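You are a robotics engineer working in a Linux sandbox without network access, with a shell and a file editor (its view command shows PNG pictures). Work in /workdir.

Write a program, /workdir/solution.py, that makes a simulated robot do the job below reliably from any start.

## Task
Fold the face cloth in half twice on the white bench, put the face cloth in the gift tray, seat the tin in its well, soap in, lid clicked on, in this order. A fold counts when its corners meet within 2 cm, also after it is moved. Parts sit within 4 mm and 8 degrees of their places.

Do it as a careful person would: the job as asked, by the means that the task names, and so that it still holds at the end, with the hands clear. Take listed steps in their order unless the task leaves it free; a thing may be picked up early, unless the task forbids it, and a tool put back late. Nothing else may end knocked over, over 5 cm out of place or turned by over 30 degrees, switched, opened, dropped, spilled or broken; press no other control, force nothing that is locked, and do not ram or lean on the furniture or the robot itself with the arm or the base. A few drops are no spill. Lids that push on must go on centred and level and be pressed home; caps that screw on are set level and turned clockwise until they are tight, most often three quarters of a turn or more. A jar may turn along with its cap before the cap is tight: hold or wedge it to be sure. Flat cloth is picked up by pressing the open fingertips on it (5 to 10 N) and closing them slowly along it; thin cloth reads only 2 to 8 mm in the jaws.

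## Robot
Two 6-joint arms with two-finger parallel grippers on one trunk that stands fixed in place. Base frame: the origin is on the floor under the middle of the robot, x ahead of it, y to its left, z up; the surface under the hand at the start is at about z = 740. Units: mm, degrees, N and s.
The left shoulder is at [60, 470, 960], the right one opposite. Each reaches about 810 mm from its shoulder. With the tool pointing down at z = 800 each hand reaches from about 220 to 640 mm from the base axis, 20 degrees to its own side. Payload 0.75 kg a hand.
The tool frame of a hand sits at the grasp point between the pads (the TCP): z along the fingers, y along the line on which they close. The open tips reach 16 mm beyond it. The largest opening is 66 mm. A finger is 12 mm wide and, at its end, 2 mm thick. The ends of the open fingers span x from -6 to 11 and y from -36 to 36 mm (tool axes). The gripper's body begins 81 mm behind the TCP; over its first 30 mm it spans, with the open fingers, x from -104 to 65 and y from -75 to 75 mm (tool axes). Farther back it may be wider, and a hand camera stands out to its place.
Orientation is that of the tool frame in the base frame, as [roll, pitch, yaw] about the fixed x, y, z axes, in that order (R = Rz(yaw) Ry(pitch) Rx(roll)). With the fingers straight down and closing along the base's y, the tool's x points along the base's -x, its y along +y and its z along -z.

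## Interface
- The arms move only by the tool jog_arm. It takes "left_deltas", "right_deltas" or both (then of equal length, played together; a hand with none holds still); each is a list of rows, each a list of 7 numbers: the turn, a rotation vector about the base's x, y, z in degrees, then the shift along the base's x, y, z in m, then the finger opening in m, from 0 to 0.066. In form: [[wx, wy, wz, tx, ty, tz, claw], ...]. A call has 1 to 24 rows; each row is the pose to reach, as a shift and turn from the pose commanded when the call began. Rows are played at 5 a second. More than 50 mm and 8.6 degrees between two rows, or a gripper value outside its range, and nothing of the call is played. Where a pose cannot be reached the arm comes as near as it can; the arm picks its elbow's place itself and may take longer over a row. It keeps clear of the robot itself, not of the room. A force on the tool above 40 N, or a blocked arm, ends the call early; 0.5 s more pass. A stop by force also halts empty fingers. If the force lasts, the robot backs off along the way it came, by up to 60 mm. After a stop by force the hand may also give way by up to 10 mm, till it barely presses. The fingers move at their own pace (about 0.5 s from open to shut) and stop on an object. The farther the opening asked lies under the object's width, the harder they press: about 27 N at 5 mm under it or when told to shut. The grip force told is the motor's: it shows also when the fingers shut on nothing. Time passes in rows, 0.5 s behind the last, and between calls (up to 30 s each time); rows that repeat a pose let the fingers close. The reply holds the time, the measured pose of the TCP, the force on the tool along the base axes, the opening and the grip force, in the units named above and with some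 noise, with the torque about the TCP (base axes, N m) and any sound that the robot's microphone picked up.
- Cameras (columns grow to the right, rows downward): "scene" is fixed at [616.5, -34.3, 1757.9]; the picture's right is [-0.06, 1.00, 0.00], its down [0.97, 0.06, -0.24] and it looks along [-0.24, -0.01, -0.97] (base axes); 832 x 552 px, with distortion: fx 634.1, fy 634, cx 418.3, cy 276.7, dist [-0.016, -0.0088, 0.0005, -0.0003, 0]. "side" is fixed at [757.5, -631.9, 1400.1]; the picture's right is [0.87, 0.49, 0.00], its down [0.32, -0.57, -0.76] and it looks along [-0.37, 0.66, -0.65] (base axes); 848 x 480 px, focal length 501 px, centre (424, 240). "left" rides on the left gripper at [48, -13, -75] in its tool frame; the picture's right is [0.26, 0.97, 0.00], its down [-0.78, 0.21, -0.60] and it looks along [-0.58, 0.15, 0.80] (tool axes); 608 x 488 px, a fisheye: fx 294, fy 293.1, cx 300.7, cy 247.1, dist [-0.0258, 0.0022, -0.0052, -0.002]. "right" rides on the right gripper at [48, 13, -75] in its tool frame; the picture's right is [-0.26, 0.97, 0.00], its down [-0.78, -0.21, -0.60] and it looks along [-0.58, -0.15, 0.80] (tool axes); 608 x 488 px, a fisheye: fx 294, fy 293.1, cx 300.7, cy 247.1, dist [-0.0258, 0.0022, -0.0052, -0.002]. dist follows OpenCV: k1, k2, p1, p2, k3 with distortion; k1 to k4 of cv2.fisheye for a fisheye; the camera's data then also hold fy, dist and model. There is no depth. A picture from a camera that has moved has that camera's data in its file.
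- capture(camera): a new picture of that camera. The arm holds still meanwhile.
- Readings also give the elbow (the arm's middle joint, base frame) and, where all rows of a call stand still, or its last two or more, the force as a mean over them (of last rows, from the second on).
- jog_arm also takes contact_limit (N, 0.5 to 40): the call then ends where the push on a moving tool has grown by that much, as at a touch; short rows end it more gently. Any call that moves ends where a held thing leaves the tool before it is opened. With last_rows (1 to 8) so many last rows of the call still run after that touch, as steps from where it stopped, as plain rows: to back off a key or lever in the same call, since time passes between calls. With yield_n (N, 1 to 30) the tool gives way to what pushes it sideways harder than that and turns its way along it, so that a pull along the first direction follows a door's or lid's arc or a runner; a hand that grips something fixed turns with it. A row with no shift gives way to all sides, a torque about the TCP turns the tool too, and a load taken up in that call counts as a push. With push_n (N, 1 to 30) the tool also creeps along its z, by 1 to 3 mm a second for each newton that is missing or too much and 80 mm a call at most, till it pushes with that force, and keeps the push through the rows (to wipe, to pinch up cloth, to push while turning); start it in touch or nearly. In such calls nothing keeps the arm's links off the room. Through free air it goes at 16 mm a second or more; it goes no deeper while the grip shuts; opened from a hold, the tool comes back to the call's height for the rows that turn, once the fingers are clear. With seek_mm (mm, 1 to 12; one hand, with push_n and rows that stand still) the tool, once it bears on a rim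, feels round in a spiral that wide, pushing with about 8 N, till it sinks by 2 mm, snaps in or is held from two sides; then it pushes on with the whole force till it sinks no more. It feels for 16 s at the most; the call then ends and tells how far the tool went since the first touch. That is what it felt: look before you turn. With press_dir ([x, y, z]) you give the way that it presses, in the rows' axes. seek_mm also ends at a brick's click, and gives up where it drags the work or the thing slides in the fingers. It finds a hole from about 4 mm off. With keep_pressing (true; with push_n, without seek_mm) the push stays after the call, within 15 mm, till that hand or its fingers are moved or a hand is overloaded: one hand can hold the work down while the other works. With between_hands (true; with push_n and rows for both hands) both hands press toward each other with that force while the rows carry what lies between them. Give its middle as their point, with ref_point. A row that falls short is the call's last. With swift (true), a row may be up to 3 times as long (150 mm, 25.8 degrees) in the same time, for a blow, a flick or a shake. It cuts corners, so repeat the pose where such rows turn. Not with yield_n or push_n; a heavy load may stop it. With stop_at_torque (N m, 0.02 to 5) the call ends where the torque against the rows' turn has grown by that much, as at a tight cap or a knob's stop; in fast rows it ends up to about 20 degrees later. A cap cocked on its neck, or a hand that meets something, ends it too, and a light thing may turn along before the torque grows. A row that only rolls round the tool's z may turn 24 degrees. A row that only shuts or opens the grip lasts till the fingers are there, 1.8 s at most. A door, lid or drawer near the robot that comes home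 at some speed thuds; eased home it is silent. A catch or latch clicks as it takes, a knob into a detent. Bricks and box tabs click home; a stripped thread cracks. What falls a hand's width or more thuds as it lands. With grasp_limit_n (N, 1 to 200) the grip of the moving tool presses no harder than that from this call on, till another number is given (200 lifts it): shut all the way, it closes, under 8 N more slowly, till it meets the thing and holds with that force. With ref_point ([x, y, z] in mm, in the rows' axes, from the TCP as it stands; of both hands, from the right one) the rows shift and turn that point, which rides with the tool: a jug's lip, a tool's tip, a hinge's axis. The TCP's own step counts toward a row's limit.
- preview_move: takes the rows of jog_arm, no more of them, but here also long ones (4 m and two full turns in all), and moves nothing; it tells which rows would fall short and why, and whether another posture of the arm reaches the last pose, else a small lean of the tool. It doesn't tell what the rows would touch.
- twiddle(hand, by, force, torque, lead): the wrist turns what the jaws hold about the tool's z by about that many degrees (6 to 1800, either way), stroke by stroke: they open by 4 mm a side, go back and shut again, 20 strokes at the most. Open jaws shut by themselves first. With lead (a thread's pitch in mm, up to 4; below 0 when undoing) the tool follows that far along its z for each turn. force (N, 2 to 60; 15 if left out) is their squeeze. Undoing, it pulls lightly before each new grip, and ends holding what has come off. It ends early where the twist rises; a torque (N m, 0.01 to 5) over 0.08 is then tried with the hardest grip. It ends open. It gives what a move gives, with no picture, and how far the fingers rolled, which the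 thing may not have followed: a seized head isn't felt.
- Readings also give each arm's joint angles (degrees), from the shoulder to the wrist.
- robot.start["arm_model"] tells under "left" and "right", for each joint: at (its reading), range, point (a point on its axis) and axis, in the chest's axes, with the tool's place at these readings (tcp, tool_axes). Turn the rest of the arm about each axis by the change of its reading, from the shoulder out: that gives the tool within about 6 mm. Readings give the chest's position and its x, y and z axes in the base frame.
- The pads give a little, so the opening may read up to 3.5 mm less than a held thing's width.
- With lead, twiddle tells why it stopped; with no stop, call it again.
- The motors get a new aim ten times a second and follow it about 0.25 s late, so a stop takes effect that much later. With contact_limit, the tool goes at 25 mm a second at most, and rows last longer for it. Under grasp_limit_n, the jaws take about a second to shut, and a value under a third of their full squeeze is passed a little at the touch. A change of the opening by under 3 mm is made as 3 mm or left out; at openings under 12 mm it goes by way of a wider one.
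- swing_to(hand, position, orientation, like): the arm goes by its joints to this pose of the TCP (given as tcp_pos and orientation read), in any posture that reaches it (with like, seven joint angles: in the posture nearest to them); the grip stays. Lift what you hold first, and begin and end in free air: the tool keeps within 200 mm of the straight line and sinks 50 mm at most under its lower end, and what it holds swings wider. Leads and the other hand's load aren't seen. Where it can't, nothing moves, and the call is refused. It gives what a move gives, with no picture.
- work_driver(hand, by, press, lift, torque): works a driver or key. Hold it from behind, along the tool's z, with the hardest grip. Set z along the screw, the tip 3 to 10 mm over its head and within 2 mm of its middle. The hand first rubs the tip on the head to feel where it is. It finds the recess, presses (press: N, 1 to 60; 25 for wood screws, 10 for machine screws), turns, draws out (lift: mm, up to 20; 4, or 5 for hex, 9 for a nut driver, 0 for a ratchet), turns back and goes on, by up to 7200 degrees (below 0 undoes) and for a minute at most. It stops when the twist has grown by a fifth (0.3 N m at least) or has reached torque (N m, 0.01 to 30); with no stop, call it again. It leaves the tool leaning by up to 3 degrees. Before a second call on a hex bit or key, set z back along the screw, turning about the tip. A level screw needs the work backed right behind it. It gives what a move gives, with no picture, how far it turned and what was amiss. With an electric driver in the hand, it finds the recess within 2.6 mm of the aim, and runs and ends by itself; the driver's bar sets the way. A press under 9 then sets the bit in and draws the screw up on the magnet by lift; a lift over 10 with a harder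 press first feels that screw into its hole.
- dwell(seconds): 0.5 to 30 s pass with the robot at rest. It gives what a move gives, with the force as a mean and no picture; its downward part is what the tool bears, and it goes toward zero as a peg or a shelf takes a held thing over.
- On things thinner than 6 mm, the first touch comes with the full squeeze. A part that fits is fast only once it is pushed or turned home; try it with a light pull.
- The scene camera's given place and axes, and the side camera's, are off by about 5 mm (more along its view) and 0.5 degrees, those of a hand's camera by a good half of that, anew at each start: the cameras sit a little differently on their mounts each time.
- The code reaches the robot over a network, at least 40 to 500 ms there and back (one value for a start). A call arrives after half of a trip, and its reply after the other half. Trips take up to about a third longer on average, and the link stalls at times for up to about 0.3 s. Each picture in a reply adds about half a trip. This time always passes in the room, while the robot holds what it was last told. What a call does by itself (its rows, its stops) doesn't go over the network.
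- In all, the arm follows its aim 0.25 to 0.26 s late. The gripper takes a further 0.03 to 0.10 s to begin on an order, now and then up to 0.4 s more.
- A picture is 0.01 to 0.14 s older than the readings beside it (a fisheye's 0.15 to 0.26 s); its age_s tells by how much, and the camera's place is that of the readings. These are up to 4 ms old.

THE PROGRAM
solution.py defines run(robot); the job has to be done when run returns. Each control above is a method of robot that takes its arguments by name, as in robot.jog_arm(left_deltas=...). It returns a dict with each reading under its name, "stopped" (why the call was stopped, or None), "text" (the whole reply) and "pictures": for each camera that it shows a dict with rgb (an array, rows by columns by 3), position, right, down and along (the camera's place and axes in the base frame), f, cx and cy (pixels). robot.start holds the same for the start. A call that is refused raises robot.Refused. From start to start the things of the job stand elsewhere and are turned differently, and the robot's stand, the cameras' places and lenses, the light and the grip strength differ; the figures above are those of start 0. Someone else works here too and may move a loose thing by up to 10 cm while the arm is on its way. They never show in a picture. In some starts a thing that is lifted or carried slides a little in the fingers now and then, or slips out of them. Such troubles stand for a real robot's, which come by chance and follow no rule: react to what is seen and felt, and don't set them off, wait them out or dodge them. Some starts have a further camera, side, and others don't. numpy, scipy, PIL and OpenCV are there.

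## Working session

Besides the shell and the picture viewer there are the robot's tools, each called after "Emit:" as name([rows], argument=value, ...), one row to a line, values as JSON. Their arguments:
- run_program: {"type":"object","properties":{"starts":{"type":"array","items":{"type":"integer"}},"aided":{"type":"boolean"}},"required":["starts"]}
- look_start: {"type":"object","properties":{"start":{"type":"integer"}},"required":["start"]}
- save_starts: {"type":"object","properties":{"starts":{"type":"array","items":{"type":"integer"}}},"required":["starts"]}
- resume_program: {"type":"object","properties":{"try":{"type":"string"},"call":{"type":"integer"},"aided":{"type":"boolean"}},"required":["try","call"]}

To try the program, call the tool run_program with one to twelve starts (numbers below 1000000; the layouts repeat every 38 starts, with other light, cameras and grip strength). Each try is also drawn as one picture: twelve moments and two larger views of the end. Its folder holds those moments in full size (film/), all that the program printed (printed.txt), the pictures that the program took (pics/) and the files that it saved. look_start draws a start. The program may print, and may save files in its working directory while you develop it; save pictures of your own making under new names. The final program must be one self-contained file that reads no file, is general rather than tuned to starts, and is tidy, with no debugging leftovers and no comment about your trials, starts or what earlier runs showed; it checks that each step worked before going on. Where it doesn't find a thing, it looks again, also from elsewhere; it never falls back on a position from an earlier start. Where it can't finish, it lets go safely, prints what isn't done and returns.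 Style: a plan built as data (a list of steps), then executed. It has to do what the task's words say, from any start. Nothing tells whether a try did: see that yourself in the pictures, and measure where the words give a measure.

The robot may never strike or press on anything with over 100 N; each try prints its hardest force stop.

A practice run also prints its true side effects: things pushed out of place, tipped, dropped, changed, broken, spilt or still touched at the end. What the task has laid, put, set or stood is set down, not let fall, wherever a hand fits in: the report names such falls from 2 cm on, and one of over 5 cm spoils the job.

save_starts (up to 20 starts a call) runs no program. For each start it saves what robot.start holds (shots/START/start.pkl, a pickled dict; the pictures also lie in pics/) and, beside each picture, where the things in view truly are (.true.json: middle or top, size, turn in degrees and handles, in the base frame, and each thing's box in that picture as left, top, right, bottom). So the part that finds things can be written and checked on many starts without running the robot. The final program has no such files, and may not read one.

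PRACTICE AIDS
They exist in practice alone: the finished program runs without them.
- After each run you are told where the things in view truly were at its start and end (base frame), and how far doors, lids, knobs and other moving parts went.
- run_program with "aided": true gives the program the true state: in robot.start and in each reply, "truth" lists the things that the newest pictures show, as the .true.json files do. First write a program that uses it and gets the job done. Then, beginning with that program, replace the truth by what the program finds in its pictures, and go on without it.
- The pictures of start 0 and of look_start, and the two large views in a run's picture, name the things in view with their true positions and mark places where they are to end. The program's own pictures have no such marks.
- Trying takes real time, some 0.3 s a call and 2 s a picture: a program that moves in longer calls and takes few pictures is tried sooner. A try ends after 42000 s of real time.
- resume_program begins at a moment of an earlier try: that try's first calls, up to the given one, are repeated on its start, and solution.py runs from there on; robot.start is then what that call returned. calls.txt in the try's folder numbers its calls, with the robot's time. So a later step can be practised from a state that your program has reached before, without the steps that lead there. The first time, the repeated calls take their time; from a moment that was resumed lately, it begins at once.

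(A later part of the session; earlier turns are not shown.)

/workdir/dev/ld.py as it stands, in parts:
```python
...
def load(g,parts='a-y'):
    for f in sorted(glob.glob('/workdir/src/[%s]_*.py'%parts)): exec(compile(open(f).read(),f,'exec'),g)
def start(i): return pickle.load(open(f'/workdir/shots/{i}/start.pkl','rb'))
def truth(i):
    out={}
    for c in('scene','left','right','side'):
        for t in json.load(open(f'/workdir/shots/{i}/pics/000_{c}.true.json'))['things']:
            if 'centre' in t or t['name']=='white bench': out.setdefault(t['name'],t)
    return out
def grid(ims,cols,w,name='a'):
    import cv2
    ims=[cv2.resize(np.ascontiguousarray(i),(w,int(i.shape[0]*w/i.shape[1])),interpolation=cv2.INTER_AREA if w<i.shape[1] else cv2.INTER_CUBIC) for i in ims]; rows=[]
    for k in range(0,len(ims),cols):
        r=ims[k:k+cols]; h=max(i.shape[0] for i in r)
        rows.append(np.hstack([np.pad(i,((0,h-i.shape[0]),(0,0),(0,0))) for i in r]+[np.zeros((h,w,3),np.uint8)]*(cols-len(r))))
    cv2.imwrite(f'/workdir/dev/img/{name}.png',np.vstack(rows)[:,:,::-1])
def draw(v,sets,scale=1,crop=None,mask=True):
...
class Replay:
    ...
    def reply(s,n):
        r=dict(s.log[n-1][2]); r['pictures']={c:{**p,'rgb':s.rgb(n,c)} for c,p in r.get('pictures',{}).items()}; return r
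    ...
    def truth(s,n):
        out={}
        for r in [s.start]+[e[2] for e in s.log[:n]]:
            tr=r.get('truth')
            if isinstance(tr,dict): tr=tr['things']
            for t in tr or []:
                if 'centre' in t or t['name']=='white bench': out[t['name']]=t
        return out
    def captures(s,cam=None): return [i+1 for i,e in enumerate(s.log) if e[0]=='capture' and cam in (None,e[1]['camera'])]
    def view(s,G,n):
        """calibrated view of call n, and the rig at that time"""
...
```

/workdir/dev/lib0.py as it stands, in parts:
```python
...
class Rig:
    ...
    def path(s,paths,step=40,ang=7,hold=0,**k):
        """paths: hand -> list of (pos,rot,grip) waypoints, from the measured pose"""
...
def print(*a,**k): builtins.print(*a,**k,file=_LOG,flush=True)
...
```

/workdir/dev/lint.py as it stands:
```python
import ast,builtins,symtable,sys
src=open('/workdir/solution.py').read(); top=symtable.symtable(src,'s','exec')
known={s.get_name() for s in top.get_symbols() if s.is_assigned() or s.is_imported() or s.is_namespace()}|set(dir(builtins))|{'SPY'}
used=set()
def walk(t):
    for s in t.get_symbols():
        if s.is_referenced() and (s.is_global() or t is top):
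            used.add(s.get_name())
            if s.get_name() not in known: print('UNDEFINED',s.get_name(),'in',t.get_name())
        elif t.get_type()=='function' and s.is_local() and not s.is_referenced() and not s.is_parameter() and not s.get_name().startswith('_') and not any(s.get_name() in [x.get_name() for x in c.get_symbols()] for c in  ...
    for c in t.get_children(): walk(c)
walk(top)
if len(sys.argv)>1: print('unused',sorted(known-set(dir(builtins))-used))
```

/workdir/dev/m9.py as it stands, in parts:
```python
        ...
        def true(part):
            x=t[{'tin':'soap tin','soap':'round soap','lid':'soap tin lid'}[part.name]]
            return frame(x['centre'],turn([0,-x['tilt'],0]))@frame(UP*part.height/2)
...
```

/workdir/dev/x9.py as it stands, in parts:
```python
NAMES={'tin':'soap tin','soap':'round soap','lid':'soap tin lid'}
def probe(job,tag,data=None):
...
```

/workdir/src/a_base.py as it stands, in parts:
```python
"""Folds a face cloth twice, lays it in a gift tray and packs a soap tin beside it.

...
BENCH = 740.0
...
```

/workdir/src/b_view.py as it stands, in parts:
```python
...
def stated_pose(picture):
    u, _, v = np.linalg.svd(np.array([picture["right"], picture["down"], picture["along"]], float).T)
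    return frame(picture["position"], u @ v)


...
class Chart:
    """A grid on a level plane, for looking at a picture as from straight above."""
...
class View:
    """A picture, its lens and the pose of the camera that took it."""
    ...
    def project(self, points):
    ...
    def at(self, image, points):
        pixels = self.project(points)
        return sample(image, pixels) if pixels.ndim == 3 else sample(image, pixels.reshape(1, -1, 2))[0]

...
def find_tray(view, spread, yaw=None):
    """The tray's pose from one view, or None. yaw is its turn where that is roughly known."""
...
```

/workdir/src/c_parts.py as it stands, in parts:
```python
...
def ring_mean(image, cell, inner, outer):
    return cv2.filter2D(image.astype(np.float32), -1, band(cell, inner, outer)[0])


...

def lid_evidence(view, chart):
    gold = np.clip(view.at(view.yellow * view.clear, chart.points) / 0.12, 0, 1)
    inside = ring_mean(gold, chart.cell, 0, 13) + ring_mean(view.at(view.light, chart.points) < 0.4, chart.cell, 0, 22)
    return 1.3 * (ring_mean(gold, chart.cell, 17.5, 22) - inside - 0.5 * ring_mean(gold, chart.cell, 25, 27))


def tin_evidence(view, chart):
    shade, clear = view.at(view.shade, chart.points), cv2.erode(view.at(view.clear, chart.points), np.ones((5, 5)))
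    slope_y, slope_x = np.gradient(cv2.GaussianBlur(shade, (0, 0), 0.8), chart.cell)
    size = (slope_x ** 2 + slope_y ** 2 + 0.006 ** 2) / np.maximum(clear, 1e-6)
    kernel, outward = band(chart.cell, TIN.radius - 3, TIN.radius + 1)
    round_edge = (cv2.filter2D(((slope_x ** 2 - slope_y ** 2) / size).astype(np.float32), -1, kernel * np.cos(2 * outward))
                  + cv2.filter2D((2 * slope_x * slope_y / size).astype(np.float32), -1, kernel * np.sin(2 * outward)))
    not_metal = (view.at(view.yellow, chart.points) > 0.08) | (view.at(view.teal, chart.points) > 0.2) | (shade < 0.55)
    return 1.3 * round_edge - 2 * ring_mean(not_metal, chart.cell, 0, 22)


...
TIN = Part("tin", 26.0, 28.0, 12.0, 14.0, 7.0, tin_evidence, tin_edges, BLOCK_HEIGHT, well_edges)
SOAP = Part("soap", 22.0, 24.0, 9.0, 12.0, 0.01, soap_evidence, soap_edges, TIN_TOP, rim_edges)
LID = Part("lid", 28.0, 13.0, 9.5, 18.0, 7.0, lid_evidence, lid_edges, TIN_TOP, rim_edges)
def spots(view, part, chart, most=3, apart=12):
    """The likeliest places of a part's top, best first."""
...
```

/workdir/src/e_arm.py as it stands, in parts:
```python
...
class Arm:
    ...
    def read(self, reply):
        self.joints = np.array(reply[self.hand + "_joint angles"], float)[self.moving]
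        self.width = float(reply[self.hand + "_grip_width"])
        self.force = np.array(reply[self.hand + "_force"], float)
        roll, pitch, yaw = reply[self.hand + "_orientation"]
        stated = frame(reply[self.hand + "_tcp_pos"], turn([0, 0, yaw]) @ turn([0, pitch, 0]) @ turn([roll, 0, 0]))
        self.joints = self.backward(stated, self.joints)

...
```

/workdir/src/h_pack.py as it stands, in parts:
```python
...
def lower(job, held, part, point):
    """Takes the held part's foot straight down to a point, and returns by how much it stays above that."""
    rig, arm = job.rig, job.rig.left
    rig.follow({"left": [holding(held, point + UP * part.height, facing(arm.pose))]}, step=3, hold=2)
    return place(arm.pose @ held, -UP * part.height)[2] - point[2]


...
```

```bash
cd /workdir; f(){ cut -c1-230 runs/021_start$1/out.txt | grep -v -e capture -e '^left_' -e '^right_' -e ^chest -e '^time' -e 'left joints' | sed 's/jog_arm //; s/, .press_dir.: \[[^]]*\]//; s/ q \[[^]]*\]//; s/true \[[^]]*\] tilt/tilt/' ; }; grep -h "^\['time" runs/021_start*/out.txt | cut -c1-250; echo == 9; f 9 | tail -12; echo == 20; f 20 | sed -n '/gripped lid/,$p' | head -42; grep -h '^miss' runs/021_start*/out.txt
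```

```text
['time: 160.9'] ['stopped', 'text', 'time', 'truth', 'pictures']
['time: 182.7', 'heard: snap'] ['stopped', 'text', 'time', 'heard', 'truth', 'pictures']
['time: 190.8', 'heard: snap'] ['stopped', 'text', 'time', 'heard', 'truth', 'pictures']
['time: 217.0'] ['stopped', 'text', 'time', 'truth', 'pictures']
['time: 163.8'] ['stopped', 'text', 'time', 'truth', 'pictures']
['time: 185.0', 'heard: snap'] ['stopped', 'text', 'time', 'heard', 'truth', 'pictures']
['time: 189.8', 'heard: snap'] ['stopped', 'text', 'time', 'heard', 'truth', 'pictures']
['time: 214.8'] ['stopped', 'text', 'time', 'truth', 'pictures']
['time: 147.3'] ['stopped', 'text', 'time', 'truth', 'pictures']
['time: 166.4', 'heard: snap'] ['stopped', 'text', 'time', 'heard', 'truth', 'pictures']
== 9
51 t 98.8  l n3 [512.9 203.7 795.1] F[ 1.2 -1.7  2.5] w51.2 
## opened soap tilt 0 in tray [112.1  -2.   32. ] tips-top [-1.5  0.9  5.2] nofit
52 t 100.4  l n4 [514.6 204.1 815.8] F[ 0.4 -1.3 -4.8] w51.2 
53 t 101.7  l n3 [516.4 203.1 839.9] F[ 8.4 -3.2 -2.4] w65.9 
## seated soap tilt 0 in tray [112.1  -2.   32. ] tips-top [ 2.2 -0.  49.7] nofit
55 t 104.9  l n10 [349.9 475.  979.2] F[ 6.1 -0.9  0.3] w65.9 
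spots []
!! the lid was not found
57 t 106.9  l n2 [349.6 475.  979.1] F[ 5.4 -0.6  0.8] w65.9 
spots []
!! the lid was not found
59 t 109.0  l n2 [349.4 475.1 979. ] F[ 4.7  0.2 -0.3] w65.9 
== 20
## gripped lid tilt 0 in tray [   2.9 -240.1   18.5] tips-top [ 1.  -5.4 -7.3] fit-true [-0.2 -4.   1.8] tilt 0.3 sup 1.00 seen 1.00
69 t 123.0  l n3 [360.2 125.5 812.6] F[-1.4  0.3 -3.4] w56.8 
70 t 127.8  l n21 [613.9  96.4 807.2] F[-3.6  1.7  1.2] w56.8 
## held lid tilt 2 in tray [110.4   0.6  60.5] tips-top [ 2.5 -0.5 -8.3] fit-true [1.7 0.1 0.8] tilt 2.1 sup 0.95 seen 0.90
## well [ 1.2 -1.   1.2] sup 0.81 seen 0.33 | 0.99 0.42 [-0.  -0.2 17.9]
72 t 130.6  l n9 [614.9  94.4 792.2] F[ 4.8 -2.   4.2] w56.4 
73 t 133.2  l n10 [611.4  94.5 797.3] F[ 2.2 -1.1  2. ] w56.4 
74 t 135.8  l n10 [613.5  93.8 797.7] F[1.  0.4 2.7] w56.0 
## held lid tilt 5 in tray [113.1   0.8  50.5] tips-top [ 2.8 -1.2 -7.9] fit-true [ 2.3 -0.6  1.2] tilt 5.5 sup 0.91 seen 0.90
miss [-0.3 -0.5  4.6] 5.532856410658372 tray 0.8 [-0.1  0.4  0.1]
76 t 138.8  l n10 [612.5  97.5 796.8] F[ 2.4 -2.   1.5] w56.0 
## held lid tilt 0 in tray [111.8   0.1  49.5] tips-top [ 2.8 -1.  -7.1] fit-true [ 2.2 -0.3  1.9] tilt 0.1 sup 0.85 seen 0.90
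miss [-0.8  0.6  4.3] 0.07359233307376324 tray 0.7666666666666667 [ 0.3  0.6 -0. ]
78 t 140.9  l n6 [615.7  93.8 792.6] F[-10.3   6.7   5.4] w55.6 
## held lid tilt 0 in tray [116.8   0.9  46.5] tips-top [ 2.2 -0.8 -8.1] fit-true [ 1.4 -0.1  1. ] tilt 0.2 sup 0.95 seen 0.90
80 t 142.4  l n3 [616.4  93.7 791.2] F[-3.1  2.6  2.4] w62.8 
## opened lid tilt 20 in tray [119.    1.3  42.5] tips-top [ 2.2  0.9 -5.5] nofit
81 t 143.8  l n4 [616.8  93.2 807. ] F[ 0.   1.1 -4.2] w62.8 
82 t 145.2  l n4 [615.3  89.1 847.9] F[-13.7   8.9  -0.4] w65.6 
## seated lid tilt 20 in tray [119.    1.3  42.5] tips-top [ 1.2  1.2 50.1] fit-true [ 2.5 -0.2  1. ] tilt 20.2 sup 0.93 seen 1.00
84 t 148.9  l n2 [616.7  87.6 848.7] F[ 4.9 -3.6  0.9] w0.0 
85 t 151.3  l n9 [620.5  89.6 808.7] F[1.4 0.7 3.4] w0.0 
86 t 154.0  l n10 [614.4  85.9 802.9] F[-10.1   6.7   3.4] w0.0 
87 t 156.6  l n10 [619.6  88.1 802.4] F[-2.6  2.4  2.4] w0.0 
88 t 159.2  l n10 [616.9  88.4 803.1] F[-6.1  4.5  1.3] w0.0 
89 t 160.4  l n3 [619.8  85.3 801.7] F[-13.6   8.7   1.6] w0.0 
90 t 163.8 {'push_n': 13.940094628009483} l n14 [611.3  78.  798.7] F[ 9.8 -8.8 12.6] w0.0 
['time: 163.8'] ['stopped', 'text', 'time', 'truth', 'pictures']
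## pressed lid tilt 20 in tray [118.7   2.4  42.5] tips-top [ -2.  -13.9   1.4] nofit
91 t 166.1 {'push_n': 1.0} l n8 [606.5  73.8 797.1] F[-9.2  3.8  8. ] w0.0 
92 t 167.5  l n4 [607.5  84.9 801.8] F[ 0.  -0.5 -4.9] w0.0 
93 t 168.9  l n4 [617.5  96.4 842.7] F[-4.6  2.5 -3.4] w66.0 
## seated lid tilt 0 in tray [111.1  -0.7  37.5] tips-top [ 6.9  1.5 49.7] fit-true [2.2 0.5 1.9] tilt 0.3 sup 0.97 seen 1.00
95 t 172.6  l n2 [618.5  96.4 843.3] F[ 6.4 -4.1 -1.3] w0.0 
96 t 175.0  l n9 [615.5  99.6 804.2] F[ 2.7 -1.7  1.8] w0.0 
97 t 177.6  l n10 [614.   95.8 802.4] F[ 1.9 -1.   2. ] w0.0 
98 t 180.2  l n10 [612.9  95.8 800.6] F[ 2.3 -1.3  1.6] w0.0 
99 t 181.6  l n4 [613.   94.8 796.3] F[ 3.7 -2.2  4.3] w0.0 
100 t 185.0 {'push_n': 24.202370602576238} l n14 [612.1  99.2 794.2] F[ 14.3 -10.3  23.2] w0.0 
['time: 185.0', 'heard: snap'] ['stopped', 'text', 'time', 'heard', 'truth', 'pictures']
## pressed lid tilt 1 in tray [110.9   0.3  36.5] tips-top [2.4 0.4 2.6] nofit
101 t 187.2 {'push_n': 1.0} l n8 [610.8  97.9 794.7] F[-6.9  4.5 12.1] w0.0 
miss [-0.1  0.1  5.3] 0.0076858290868759655 tray 0.9340659340659341 [ 0.1 -0.3 -0.1]
miss [0.6 0.1 4.1] 0.10324807014943875 tray 0.8416666666666667 [ 0.8 -0.5 -0.1]
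miss [-0.2  0.3  5.2] 2.6519953401104175 tray 0.912621359223301 [ 0.6 -0.7  0.1]
miss [0.1 0.3 4.2] 0.35148301077478206 tray 0.8910891089108911 [ 0.3 -0.7 -0.2]
miss [-0.1  0.4  6.1] 2.9052257712757563 tray 0.9213483146067416 [-0.6  0.   0.6]
miss [-0.4 -0.2  4.5] 0.38162312450881636 tray 0.9058823529411765 [-0.4  0.1  0.3]
miss [-0.   0.3  5.2] 0.23715294515417085 tray 0.9051724137931034 [-1.2  0.2 -0.1]
miss [-0.9  0.3  4.3] 0.08524208475217152 tray 0.9428571428571428 [ 0.6 -0.2  0. ]
miss [-1.7 -1.4  6. ] 0.2597953985999709 tray 0.8207547169811321 [-0.2 -0.1 -0.2]
miss [-0.6 -0.4  4.4] 0.18338668737388913 tray 0.8712871287128713 [-0.1 -0.1 -0.2]
miss [-0.7  1.1  5.2] 0.2910761007618721 tray 0.7795275590551181 [ 0.5 -0.1  0.1]
miss [-0.3 -0.5  4.6] 5.532856410658372 tray 0.8 [-0.1  0.4  0.1]
miss [-0.8  0.6  4.3] 0.07359233307376324 tray 0.7666666666666667 [ 0.3  0.6 -0. ]
miss [-0.   1.6  4.2] 0.28442605373898483 tray 0.9895833333333334 [-1.   1.2  0. ]
miss [-0.1  0.8  5.2] 0.31622088792179937 tray 0.979381443298969 [-0.9  1.2 -0.1]
miss [ 0.3 -0.7  4.2] 0.1342059453061353 tray 0.912 [0.4 1.  0.3]
miss [ 0.2 -0.5  6.1] 0.0916449425161205 tray 0.9636363636363636 [-0.8  0.1 -0.4]
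miss [0.  0.1 3.9] 0.33728618568879104 tray 0.8131868131868132 [-0.3  0.1  0.3]
miss [0.6 0.4 5.3] 0.5037662009719098 tray 0.775 [-0.8  0.8 -0.1]
miss [ 0.3 -0.1  5.3] 1.2279573363501395 tray 0.75 [0.4 0.  0.3]
miss [ 1.  -0.1  5.8] 0.06201604033508533 tray 0.8877551020408163 [-0.1 -0.  -0.2]
miss [-1.1 -0.6  5.1] 0.19363780102970568 tray 0.8842975206611571 [-0.2 -0.5  0.2]
```

```bash
cd /workdir
ls runs/021_start9/pics | tail -4; cat > dev/t44.py <<'E'
import sys; sys.path.insert(0,'/workdir/dev')
from ld import *
G={}; load(G); globals().update(G)
R=Replay('021_start9'); n=R.captures('scene')[-1]; v,rig=R.view(G,n)
ch=Chart(756,2.0); e=LID.evidence(v,ch); print(e.max(), v.project(np.array([274,185,756.])))
grid([draw(v,[],1,mask=False),draw(v,[],4,(np.array([274,185,756.]),60),mask=False)],2,800)
E
python3 dev/t44.py
```

```text
074_scene.json
074_scene.png
076_scene.json
076_scene.png
0.16774818 [404.09 376.46]
```

View /workdir/dev/img/a.png

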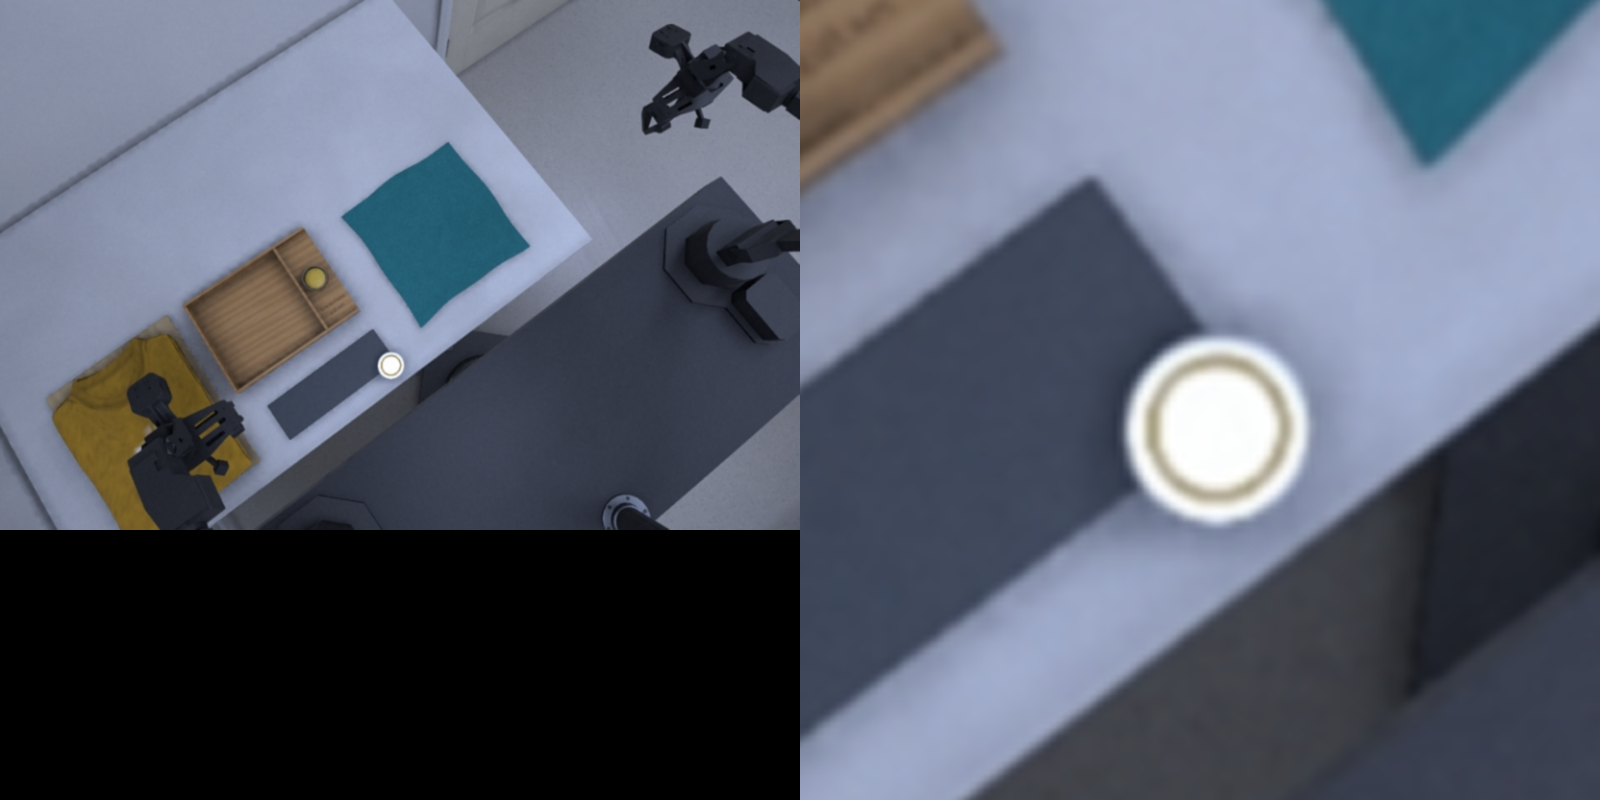

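Emit:
save_starts(starts=[1038,1039,1040,1041,1042,1043,1044,1045,1046,1047,1048,1049,1050,1051,1052,1053,1054,1055,1056,1057])

```text
shots/1038: start.pkl, pics/000_scene.true.json, pics/000_right.true.json, pics/000_left.true.json, pics/000_side.true.json
shots/1039: start.pkl, pics/000_scene.true.json, pics/000_right.true.json, pics/000_left.true.json, pics/000_side.true.json
shots/1040: start.pkl, pics/000_scene.true.json, pics/000_right.true.json, pics/000_left.true.json, pics/000_side.true.json
shots/1041: start.pkl, pics/000_scene.true.json, pics/000_right.true.json, pics/000_left.true.json, pics/000_side.true.json
shots/1042: start.pkl, pics/000_scene.true.json, pics/000_right.true.json, pics/000_left.true.json, pics/000_side.true.json
shots/1043: start.pkl, pics/000_scene.true.json, pics/000_right.true.json, pics/000_left.true.json, pics/000_side.true.json
shots/1044: start.pkl, pics/000_scene.true.json, pics/000_right.true.json, pics/000_left.true.json, pics/000_side.true.json
shots/1045: start.pkl, pics/000_scene.true.json, pics/000_right.true.json, pics/000_left.true.json, pics/000_side.true.json
shots/1046: start.pkl, pics/000_scene.true.json, pics/000_right.true.json, pics/000_left.true.json, pics/000_side.true.json
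shots/1047: start.pkl, pics/000_scene.true.json, pics/000_right.true.json, pics/000_left.true.json, pics/000_side.true.json
shots/1048: start.pkl, pics/000_scene.true.json, pics/000_right.true.json, pics/000_left.true.json, pics/000_side.true.json
shots/1049: start.pkl, pics/000_scene.true.json, pics/000_right.true.json, pics/000_left.true.json, pics/000_side.true.json
shots/1050: start.pkl, pics/000_scene.true.json, pics/000_right.true.json, pics/000_left.true.json, pics/000_side.true.json
shots/1051: start.pkl, pics/000_scene.true.json, pics/000_right.true.json, pics/000_left.true.json, pics/000_side.true.json
shots/1052: start.pkl, pics/000_scene.true.json, pics/000_right.true.json, pics/000_left.true.json, pics/000_side.true.json
shots/1053: start.pkl, pics/000_scene.true.json, pics/000_right.true.json, pics/000_left.true.json, pics/000_side.true.json
shots/1054: start.pkl, pics/000_scene.true.json, pics/000_right.true.json, pics/000_left.true.json, pics/000_side.true.json
shots/1055: start.pkl, pics/000_scene.true.json, pics/000_right.true.json, pics/000_left.true.json, pics/000_side.true.json
shots/1056: start.pkl, pics/000_scene.true.json, pics/000_right.true.json, pics/000_left.true.json, pics/000_side.true.json
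shots/1057: start.pkl, pics/000_scene.true.json, pics/000_right.true.json, pics/000_left.true.json, pics/000_side.true.json
```

Emit:
save_starts(starts=[1058,1059,1060,1061,1062,1063,1064,1065,1066,1067,1068,1069,1070,1071,1072,1073,1074,1075,1076,1077])

```text
shots/1058: start.pkl, pics/000_scene.true.json, pics/000_right.true.json, pics/000_left.true.json, pics/000_side.true.json
shots/1059: start.pkl, pics/000_scene.true.json, pics/000_right.true.json, pics/000_left.true.json, pics/000_side.true.json
shots/1060: start.pkl, pics/000_scene.true.json, pics/000_right.true.json, pics/000_left.true.json, pics/000_side.true.json
shots/1061: start.pkl, pics/000_scene.true.json, pics/000_right.true.json, pics/000_left.true.json, pics/000_side.true.json
shots/1062: start.pkl, pics/000_scene.true.json, pics/000_right.true.json, pics/000_left.true.json, pics/000_side.true.json
shots/1063: start.pkl, pics/000_scene.true.json, pics/000_right.true.json, pics/000_left.true.json, pics/000_side.true.json
shots/1064: start.pkl, pics/000_scene.true.json, pics/000_right.true.json, pics/000_left.true.json, pics/000_side.true.json
shots/1065: start.pkl, pics/000_scene.true.json, pics/000_right.true.json, pics/000_left.true.json, pics/000_side.true.json
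shots/1066: start.pkl, pics/000_scene.true.json, pics/000_right.true.json, pics/000_left.true.json, pics/000_side.true.json
shots/1067: start.pkl, pics/000_scene.true.json, pics/000_right.true.json, pics/000_left.true.json, pics/000_side.true.json
shots/1068: start.pkl, pics/000_scene.true.json, pics/000_right.true.json, pics/000_left.true.json, pics/000_side.true.json
shots/1069: start.pkl, pics/000_scene.true.json, pics/000_right.true.json, pics/000_left.true.json, pics/000_side.true.json
shots/1070: start.pkl, pics/000_scene.true.json, pics/000_right.true.json, pics/000_left.true.json, pics/000_side.true.json
shots/1071: start.pkl, pics/000_scene.true.json, pics/000_right.true.json, pics/000_left.true.json, pics/000_side.true.json
shots/1072: start.pkl, pics/000_scene.true.json, pics/000_right.true.json, pics/000_left.true.json, pics/000_side.true.json
shots/1073: start.pkl, pics/000_scene.true.json, pics/000_right.true.json, pics/000_left.true.json, pics/000_side.true.json
shots/1074: start.pkl, pics/000_scene.true.json, pics/000_right.true.json, pics/000_left.true.json, pics/000_side.true.json
shots/1075: start.pkl, pics/000_scene.true.json, pics/000_right.true.json, pics/000_left.true.json, pics/000_side.true.json
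shots/1076: start.pkl, pics/000_scene.true.json, pics/000_right.true.json, pics/000_left.true.json, pics/000_side.true.json
shots/1077: start.pkl, pics/000_scene.true.json, pics/000_right.true.json, pics/000_left.true.json, pics/000_side.true.json
```

Emit:
save_starts(starts=[1078,1079,1080,1081,1082,1083,1084,1085,1086,1087,1088,1089,1090,1091,1092,1093,1094,1095,1096,1097])

```text
shots/1078: start.pkl, pics/000_scene.true.json, pics/000_right.true.json, pics/000_left.true.json, pics/000_side.true.json
shots/1079: start.pkl, pics/000_scene.true.json, pics/000_right.true.json, pics/000_left.true.json, pics/000_side.true.json
shots/1080: start.pkl, pics/000_scene.true.json, pics/000_right.true.json, pics/000_left.true.json, pics/000_side.true.json
shots/1081: start.pkl, pics/000_scene.true.json, pics/000_right.true.json, pics/000_left.true.json, pics/000_side.true.json
shots/1082: start.pkl, pics/000_scene.true.json, pics/000_right.true.json, pics/000_left.true.json, pics/000_side.true.json
shots/1083: start.pkl, pics/000_scene.true.json, pics/000_right.true.json, pics/000_left.true.json, pics/000_side.true.json
shots/1084: start.pkl, pics/000_scene.true.json, pics/000_right.true.json, pics/000_left.true.json, pics/000_side.true.json
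shots/1085: start.pkl, pics/000_scene.true.json, pics/000_right.true.json, pics/000_left.true.json, pics/000_side.true.json
shots/1086: start.pkl, pics/000_scene.true.json, pics/000_right.true.json, pics/000_left.true.json, pics/000_side.true.json
shots/1087: start.pkl, pics/000_scene.true.json, pics/000_right.true.json, pics/000_left.true.json, pics/000_side.true.json
shots/1088: start.pkl, pics/000_scene.true.json, pics/000_right.true.json, pics/000_left.true.json, pics/000_side.true.json
shots/1089: start.pkl, pics/000_scene.true.json, pics/000_right.true.json, pics/000_left.true.json, pics/000_side.true.json
shots/1090: start.pkl, pics/000_scene.true.json, pics/000_right.true.json, pics/000_left.true.json, pics/000_side.true.json
shots/1091: start.pkl, pics/000_scene.true.json, pics/000_right.true.json, pics/000_left.true.json, pics/000_side.true.json
shots/1092: start.pkl, pics/000_scene.true.json, pics/000_right.true.json, pics/000_left.true.json, pics/000_side.true.json
shots/1093: start.pkl, pics/000_scene.true.json, pics/000_right.true.json, pics/000_left.true.json, pics/000_side.true.json
shots/1094: start.pkl, pics/000_scene.true.json, pics/000_right.true.json, pics/000_left.true.json, pics/000_side.true.json
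shots/1095: start.pkl, pics/000_scene.true.json, pics/000_right.true.json, pics/000_left.true.json, pics/000_side.true.json
shots/1096: start.pkl, pics/000_scene.true.json, pics/000_right.true.json, pics/000_left.true.json, pics/000_side.true.json
shots/1097: start.pkl, pics/000_scene.true.json, pics/000_right.true.json, pics/000_left.true.json, pics/000_side.true.json
```

```bash
cd /workdir
python3 - <<'E'
p='/workdir/src/c_parts.py'; s=open(p).read()
a=s.index('def lid_evidence'); b=s.index('def tin_evidence')
s=s[:a]+'''def lid_evidence(view, chart):
    yellow = view.at(view.yellow * view.clear, chart.points)
    ridge = cv2.morphologyEx(yellow, cv2.MORPH_TOPHAT, np.ones((int(10 / chart.cell) | 1,) * 2))
    gold = np.clip(ridge / 0.05 - 0.2, 0, 1)
    not_metal = ring_mean(yellow > 0.22, chart.cell, 0, 13) + ring_mean(view.at(view.light, chart.points) < 0.4, chart.cell, 0, 22)
    return 1.3 * (ring_mean(gold, chart.cell, 18, 22) - ring_mean(gold, chart.cell, 0, 14) - not_metal
                  - 0.5 * ring_mean(gold, chart.cell, 25, 27))


'''+s[b:]
open(p,'w').write(s)
E
cat > dev/t45.py <<'E'
import sys; sys.path.insert(0,'/workdir/dev')
from ld import *
G={}; load(G); globals().update(G)
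res={p.name:[] for p in(TIN,SOAP,LID)}; bad=[]
for i in list(range(38))+list(range(1038,1098)):
    s=start(i); pic=s['pictures']['scene']; v=View(pic,stated_pose(pic)); t=truth(i)
    seen={x['name'] for x in json.load(open(f'/workdir/shots/{i}/pics/000_scene.true.json'))['things']}
    for p,n in((TIN,'soap tin'),(SOAP,'round soap'),(LID,'soap tin lid')):
        if n not in seen: res[p.name].append('h'); continue
        ch=Chart(BENCH+p.height+3,2.0); sp=spots(v,p,ch,6,40); c=np.array(t[n]['centre'])
        k=[j for j,x in enumerate(sp) if np.linalg.norm((x-c)[:2])<28]
        res[p.name].append(str(k[0]) if k else 'X')
        if not k or k[0]>1: bad.append((i,p.name,k)); 
    if not find_tray(v,[15,15,8,.5,.5,5]): print('no tray',i)
for k,x in res.items(): print(k,''.join(x))
print(bad)
ims=[]
for i,n,k in bad[:32]:
    s=start(i); pic=s['pictures']['scene']; v=View(pic,stated_pose(pic)); c=np.array(truth(i)[{'tin':'soap tin','soap':'round soap','lid':'soap tin lid'}[n]]['centre'])
    im=draw(v,[],2,(c,45),mask=False).copy(); cv2.putText(im,'%d %s %s'%(i,n,k),(3,14),0,.5,(255,0,0)); ims.append(im)
grid(ims,8,180)
E
python3 dev/t45.py
```

```text
tin 0400000020040010001000110001010011024000000000110020100400X000000001000001X000000200000320X1001030
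soap 00000000000000000000000000000000000000000000000000000000000100000000000000000000000000000000010000
lid 00000000000000000000000000000000000000000000000000000000000000000000000000000000000000000000000000
[(1, 'tin', [4]), (8, 'tin', [2]), (11, 'tin', [4]), (35, 'tin', [2]), (36, 'tin', [4]), (1050, 'tin', [2]), (1055, 'tin', [4]), (1058, 'tin', []), (1074, 'tin', []), (1081, 'tin', [2]), (1087, 'tin', [3]), (1088, 'tin', [2]), (1090, 'tin', []), (1096, 'tin', [3])]
```

View /workdir/dev/img/a.png

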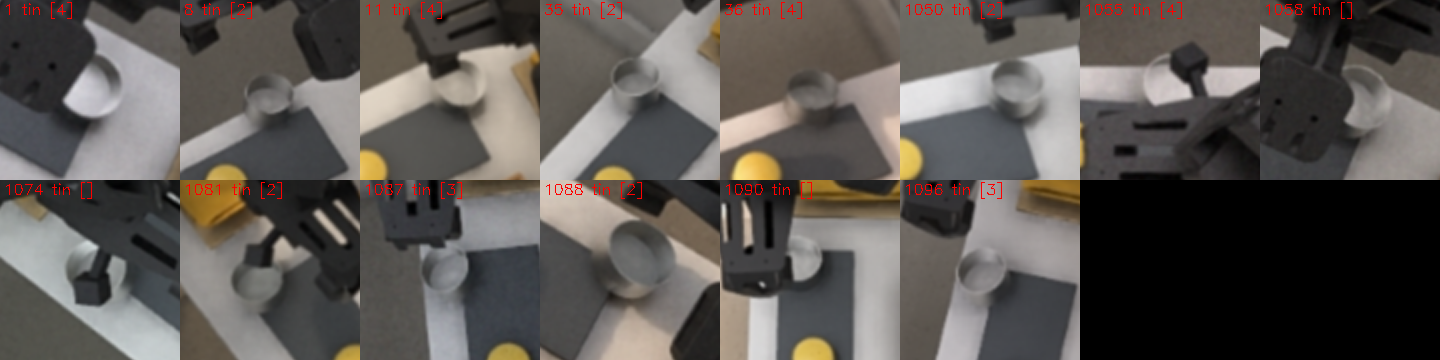

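```bash
cd /workdir
cat dev/x7.py | cut -c1-260 | tail -32; cat dev/t28.py; cat dev/pm.py
```

```text
def pleat(job,again):
    rig,arm=job.rig,job.rig.left
    outline=job.survey_cloth(10.0+again*TRAY_FLOOR); yaw=azimuth_of(job.tray[:3,0])+90
    corners=corners_of(outline,yaw if again else None); probe(job,'fold2',corners)
    az=azimuth_of(corners[3]-corners[0]); centre=level(corners.mean(0),BENCH+again*TRAY_FLOOR+10)
    d=np.array([76-P['cx'],76-P['cy'],0.]); point=centre+turn(UP*az)@d
    goal=place(job.tray,(COMPARTMENT_X,0,TRAY_FLOOR+14))+turn(UP*yaw)@d*0.6; e=turn(UP*yaw)@d; top=110+np.linalg.norm(d)*1.3
    st=[(point,az),(point+UP*50-turn(UP*az)@d*.2,az),(point+UP*top-turn(UP*az)@d*.2,az)]+[(goal-e*b+UP*h*top,yaw) for b,h in((1.5,1),(1.25,.68),(.8,.45),(.35,.24),(.1,.09),(0,0))]
    st=[(p,a+P['az']) for p,a in st]
    lean=arm.least_lean(lambda l:[tool_pose(*st[k],l,0,FINGERTIPS) for k in(0,-1)])
    grip,*path=[reaching(arm,*s,lean) for s in st]
    rig.follow({'left':[moved(grip,UP*90)]},opening=P['op3'])
    rig.go({'left':[moved(grip,UP*26)]},within=2,hold=1)
    press=dict(push_n=P['push3'],press_dir=[0,0,-1]); rig.follow({'left':[moved(arm.pose,UP*(grip[2,3]+3-arm.pose[2,3]))]},step=6)
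    for _ in range(4):
        h=arm.pose[2,3]; rig.grip(['left'],P['op3'],3,**press)
        if h-arm.pose[2,3]<2 and arm.force[2]>P['push3']-1: break
    rig.jog({'left':[[0.]*6+[k*P['op3']/1000] for k in(1,.88,.76,.64,.52,.4,.2,0)]},grasp_limit_n=200,**press)
    probe(job,'pinch3')
    rig.follow({'left':path[:2]},step=15); rig.follow({'left':path[2:3]},step=22,hold=1); probe(job,'over3')
    rig.go({'left':path[3:]},within=2.5,tries=3,step=15,hold=1); probe(job,'down3',yaw)
    press=dict(push_n=P['press3'],press_dir=[0,0,-1]) if P['press3'] else {}
    w=arm.width; rig.jog({'left':[[0.]*6+[float(w+(P['op3']-w)*k)/1000] for k in(.1,.25,.4,.55,.7,.85,.999,.999)]},**press); probe(job,'open3')
    rig.follow({'left':[moved(arm.pose,UP*30),moved(arm.pose,UP*100)]},step=20); job.park(); probe(job,'carried')
VARIANTS=[dict(cx=76,cy=76,az=0),dict(cx=40,cy=48,az=0),dict(cx=48,cy=48,az=-45),dict(cx=76,cy=76,az=-45,push3=14),dict(cx=76,cy=76,az=45),dict(cx=55,cy=55,az=45,push3=14)]
STARTS=[0,2,5,9,12,13,15,17,21,26,31,33]
def experiment(job):
    k=STARTS.index(layout()); P.update(press3=5); base=dict(P)
    prepare(job); fold_away(job); fold_across(job)
    for cycle in range(3):
        v=k%4 if cycle==0 else (k+2*cycle)%6; P.update(base); P.update(VARIANTS[v],variant=v); pleat(job,cycle>0)
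    job.rig.look('scene'); probe(job,'end')
from ld import *
load(globals())
I=lambda a:' '.join('%3d'%round(x) for x in np.ravel(a))
rows=[]
for run in sorted(glob.glob('runs/%s_*'%sys.argv[1])):
  R=Replay(run[5:]); pr=R.d['extra'].get('probe',[]); rot=turn(UP*(azimuth_of(R.d['tray'][:3,0])+90))
  idx=[i for i,p in enumerate(pr) if p[0]=='fold2']
  for cyc,i in enumerate(idx):
    g={p[0]:p for p in pr[i:i+6]}
    if 'carried' not in g: continue
    r0=rot if cyc else turn(UP*azimuth_of(g['fold2'][5][3]-g['fold2'][5][0]))
    a=g['fold2'][2]@r0; b=pr[i+6][2]@rot; d=(b-b[2])-(a-a[2]); tp=g['pinch3'][3]['left']@r0
    rows.append((g['fold2'][7]['variant'],cyc,'%2s'%run.split('start')[1],I((a[3]-tp)[:2]),I((a[2]-tp)[:2]),'%4.1f %4.1f %4.1f'%tuple(g[t][4]['left'] for t in('pinch3','over3','down3')),'%2d'%(g['down3'][3]['left'][2]-745),I(d[3,:2]),I(d[0,:2]),I(d[1,:2]),I(b[2,2]-745)))
print('v cyc st|c3-tip|c2-tip|w|z|d c3|d c0|d c1 (rel c2)|z c2')
for r in sorted(rows): print(*r,sep='|')
# pm.py cols width run:tag[:cam] ...   montage of the pictures taken at probes
from ld import *
import cv2
ims=[]
for a in sys.argv[3:]:
    run,tag,*cam=a.split(':'); R=Replay(run); pr=R.d['extra']['probe']
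    for t in tag.split(','):
      for p in pr:
        if p[0]!=t: continue
        n=p[1]; got=[]
        while n>0 and R.log[n-1][0]=='capture': got.insert(0,n); n-=1
        for n in got:
            c=R.log[n-1][1]['camera']
            if cam and c not in cam[0].split(','): continue
            im=R.rgb(n,c)
            if c in('scene','side'):
                G={}; load(G,'ab'); pic=R.reply(n)['pictures'][c]; v=G['View'](pic,G['stated_pose'](pic)); q=v.project(p[2].mean(0)).astype(int); r=110 if c=='side' else 130
                im=np.pad(im,((r,r),(r,r),(0,0)))[q[1]+r//5:q[1]+2*r-r//5,q[0]:q[0]+2*r]; im=cv2.resize(im,(608,488),interpolation=cv2.INTER_CUBIC)
            else: im=cv2.resize(im[20:380,80:528],(608,488))
            im=np.clip(255*(im/255.)**.8,0,255).astype(np.uint8)
            cv2.putText(im,'%s %s %s'%(run.split('start')[1],t,c),(5,22),0,.8,(255,0,0),2); ims.append(im)
grid(ims,int(sys.argv[1]),int(sys.argv[2]))
```

```bash
cd /workdir; ls; wc -l src/*; cat dev/build.sh; cat src/a_base.py
```

```text
__pycache__
dev
pics
runs
shots
solution.py
src
start0
  109 src/a_base.py
  268 src/b_view.py
  113 src/c_parts.py
   77 src/d_cloth.py
  203 src/e_arm.py
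  122 src/f_cal.py
  168 src/g_fold.py
  257 src/h_pack.py
 1317 total
#!/bin/bash
# build.sh [experiment]  -> solution.py
cd /workdir
if [ -n "$1" ]; then cat src/[a-y]_*.py dev/hooks.py dev/$1.py > solution.py; else cat src/[a-z]_*.py > solution.py; fi
python3 -m py_compile solution.py && python3 dev/lint.py && wc -l solution.py
"""Folds a face cloth twice, lays it in a gift tray and packs a soap tin beside it.

Lengths are in mm, angles in degrees and forces in N. A pose is a 4 x 4 matrix.
The world frame is the base frame, with its height tied to the bench top.
"""
import copy
from collections import namedtuple

import cv2
import numpy as np

BENCH = 740.0
WORK_AREA = (170.0, 930.0, -620.0, 640.0)   # x from, x to, y from, y to
UP = np.array([0.0, 0.0, 1.0])
HANDS = ("left", "right")
SIDE = {"left": 1, "right": -1}
EDGE_SLOPE = 0.008                          # least change per pixel that counts as an edge

OPEN = 66.0
FINGERTIPS = (5.5, 0.0, 16.0)               # in the tool frame
WRIST = (0.0, 0.0, -200.0)
REACH = 584.0                               # from shoulder to wrist
PLAY = np.array([0.2, 0.58, 0.44, 0.07, 0.09, 0.12])   # by how much each joint trails its command

# The tray in its own frame: x runs toward the end with the well.
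TRAY_HALF = (151.0, 111.0)
TRAY_WALL, TRAY_HEIGHT, TRAY_FLOOR = 6.0, 28.0, 5.0
DIVIDER_X, BLOCK_HEIGHT = 70.0, 15.0
WELL_X, WELL_RADIUS = 112.0, 26.6
COMPARTMENT_X = -37.5
TIN_TOP = 33.0                              # above the bench, when seated
TIN_BORE = 24.7                             # radius
LID_RING = (18.0, 22.0)                     # radii of the gold ring on the lid


class Trouble(Exception):
    """A step did not go as meant and has to be begun anew."""


# ---------------------------------------------------------------- geometry

def unit(vector):
    vector = np.asarray(vector, float)
    return vector / np.linalg.norm(vector, axis=-1, keepdims=True)


def heading(azimuth):
    return np.array([np.cos(np.radians(azimuth)), np.sin(np.radians(azimuth)), 0.0])


def azimuth_of(vector):
    return float(np.degrees(np.arctan2(vector[1], vector[0])))


def wrapped(angle):
    return (angle + 180.0) % 360.0 - 180.0


def level(point, height):
    return np.array([point[0], point[1], height], float)


def turn(vector):
    return cv2.Rodrigues(np.radians(np.asarray(vector, float)))[0]


def turn_vector(rotation):
    skew = (rotation - rotation.T)[[2, 0, 1], [1, 2, 0]] / 2
    sine = np.linalg.norm(skew)
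    return skew * np.degrees(np.arctan2(sine, (np.trace(rotation) - 1) / 2)) / max(sine, 1e-12)


def frame(position=(0, 0, 0), rotation=np.eye(3)):
    pose = np.eye(4)
    pose[:3, :3], pose[:3, 3] = rotation, position
    return pose


def inverse(pose):
    return frame(-pose[:3, 3] @ pose[:3, :3], pose[:3, :3].T)


def place(pose, points):
    return np.asarray(points, float) @ pose[:3, :3].T + pose[:3, 3]


def nudged(pose, step, pivot=None):
    """The pose shifted by step[:3] and turned by step[3:] about the pivot or its own origin."""
    pivot, rotation = pose[:3, 3] if pivot is None else pivot, turn(step[3:])
    return frame(pivot + rotation @ (pose[:3, 3] - pivot) + step[:3], rotation @ pose[:3, :3])


def moved(pose, shift):
    return frame(pose[:3, 3] + shift, pose[:3, :3])


def step_between(start, end):
    return np.r_[end[:3, 3] - start[:3, 3], turn_vector(end[:3, :3] @ start[:3, :3].T)]


def solve(misfit, guess, spread, scale, rounds=4):
    """Robust least squares for unknowns that are expected within spread of zero."""
    x, spread = np.array(guess, float), np.asarray(spread, float)
    for _ in range(rounds):
        error = misfit(x)
        slopes = np.array([(misfit(x + dx) - error) / 1e-3 for dx in np.eye(len(x)) * 1e-3])
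        weighted = slopes / (1 + (error / scale) ** 2)
        x -= np.linalg.solve(weighted @ slopes.T + np.diag(spread ** -2.0), weighted @ error + x / spread ** 2)
    return x
```

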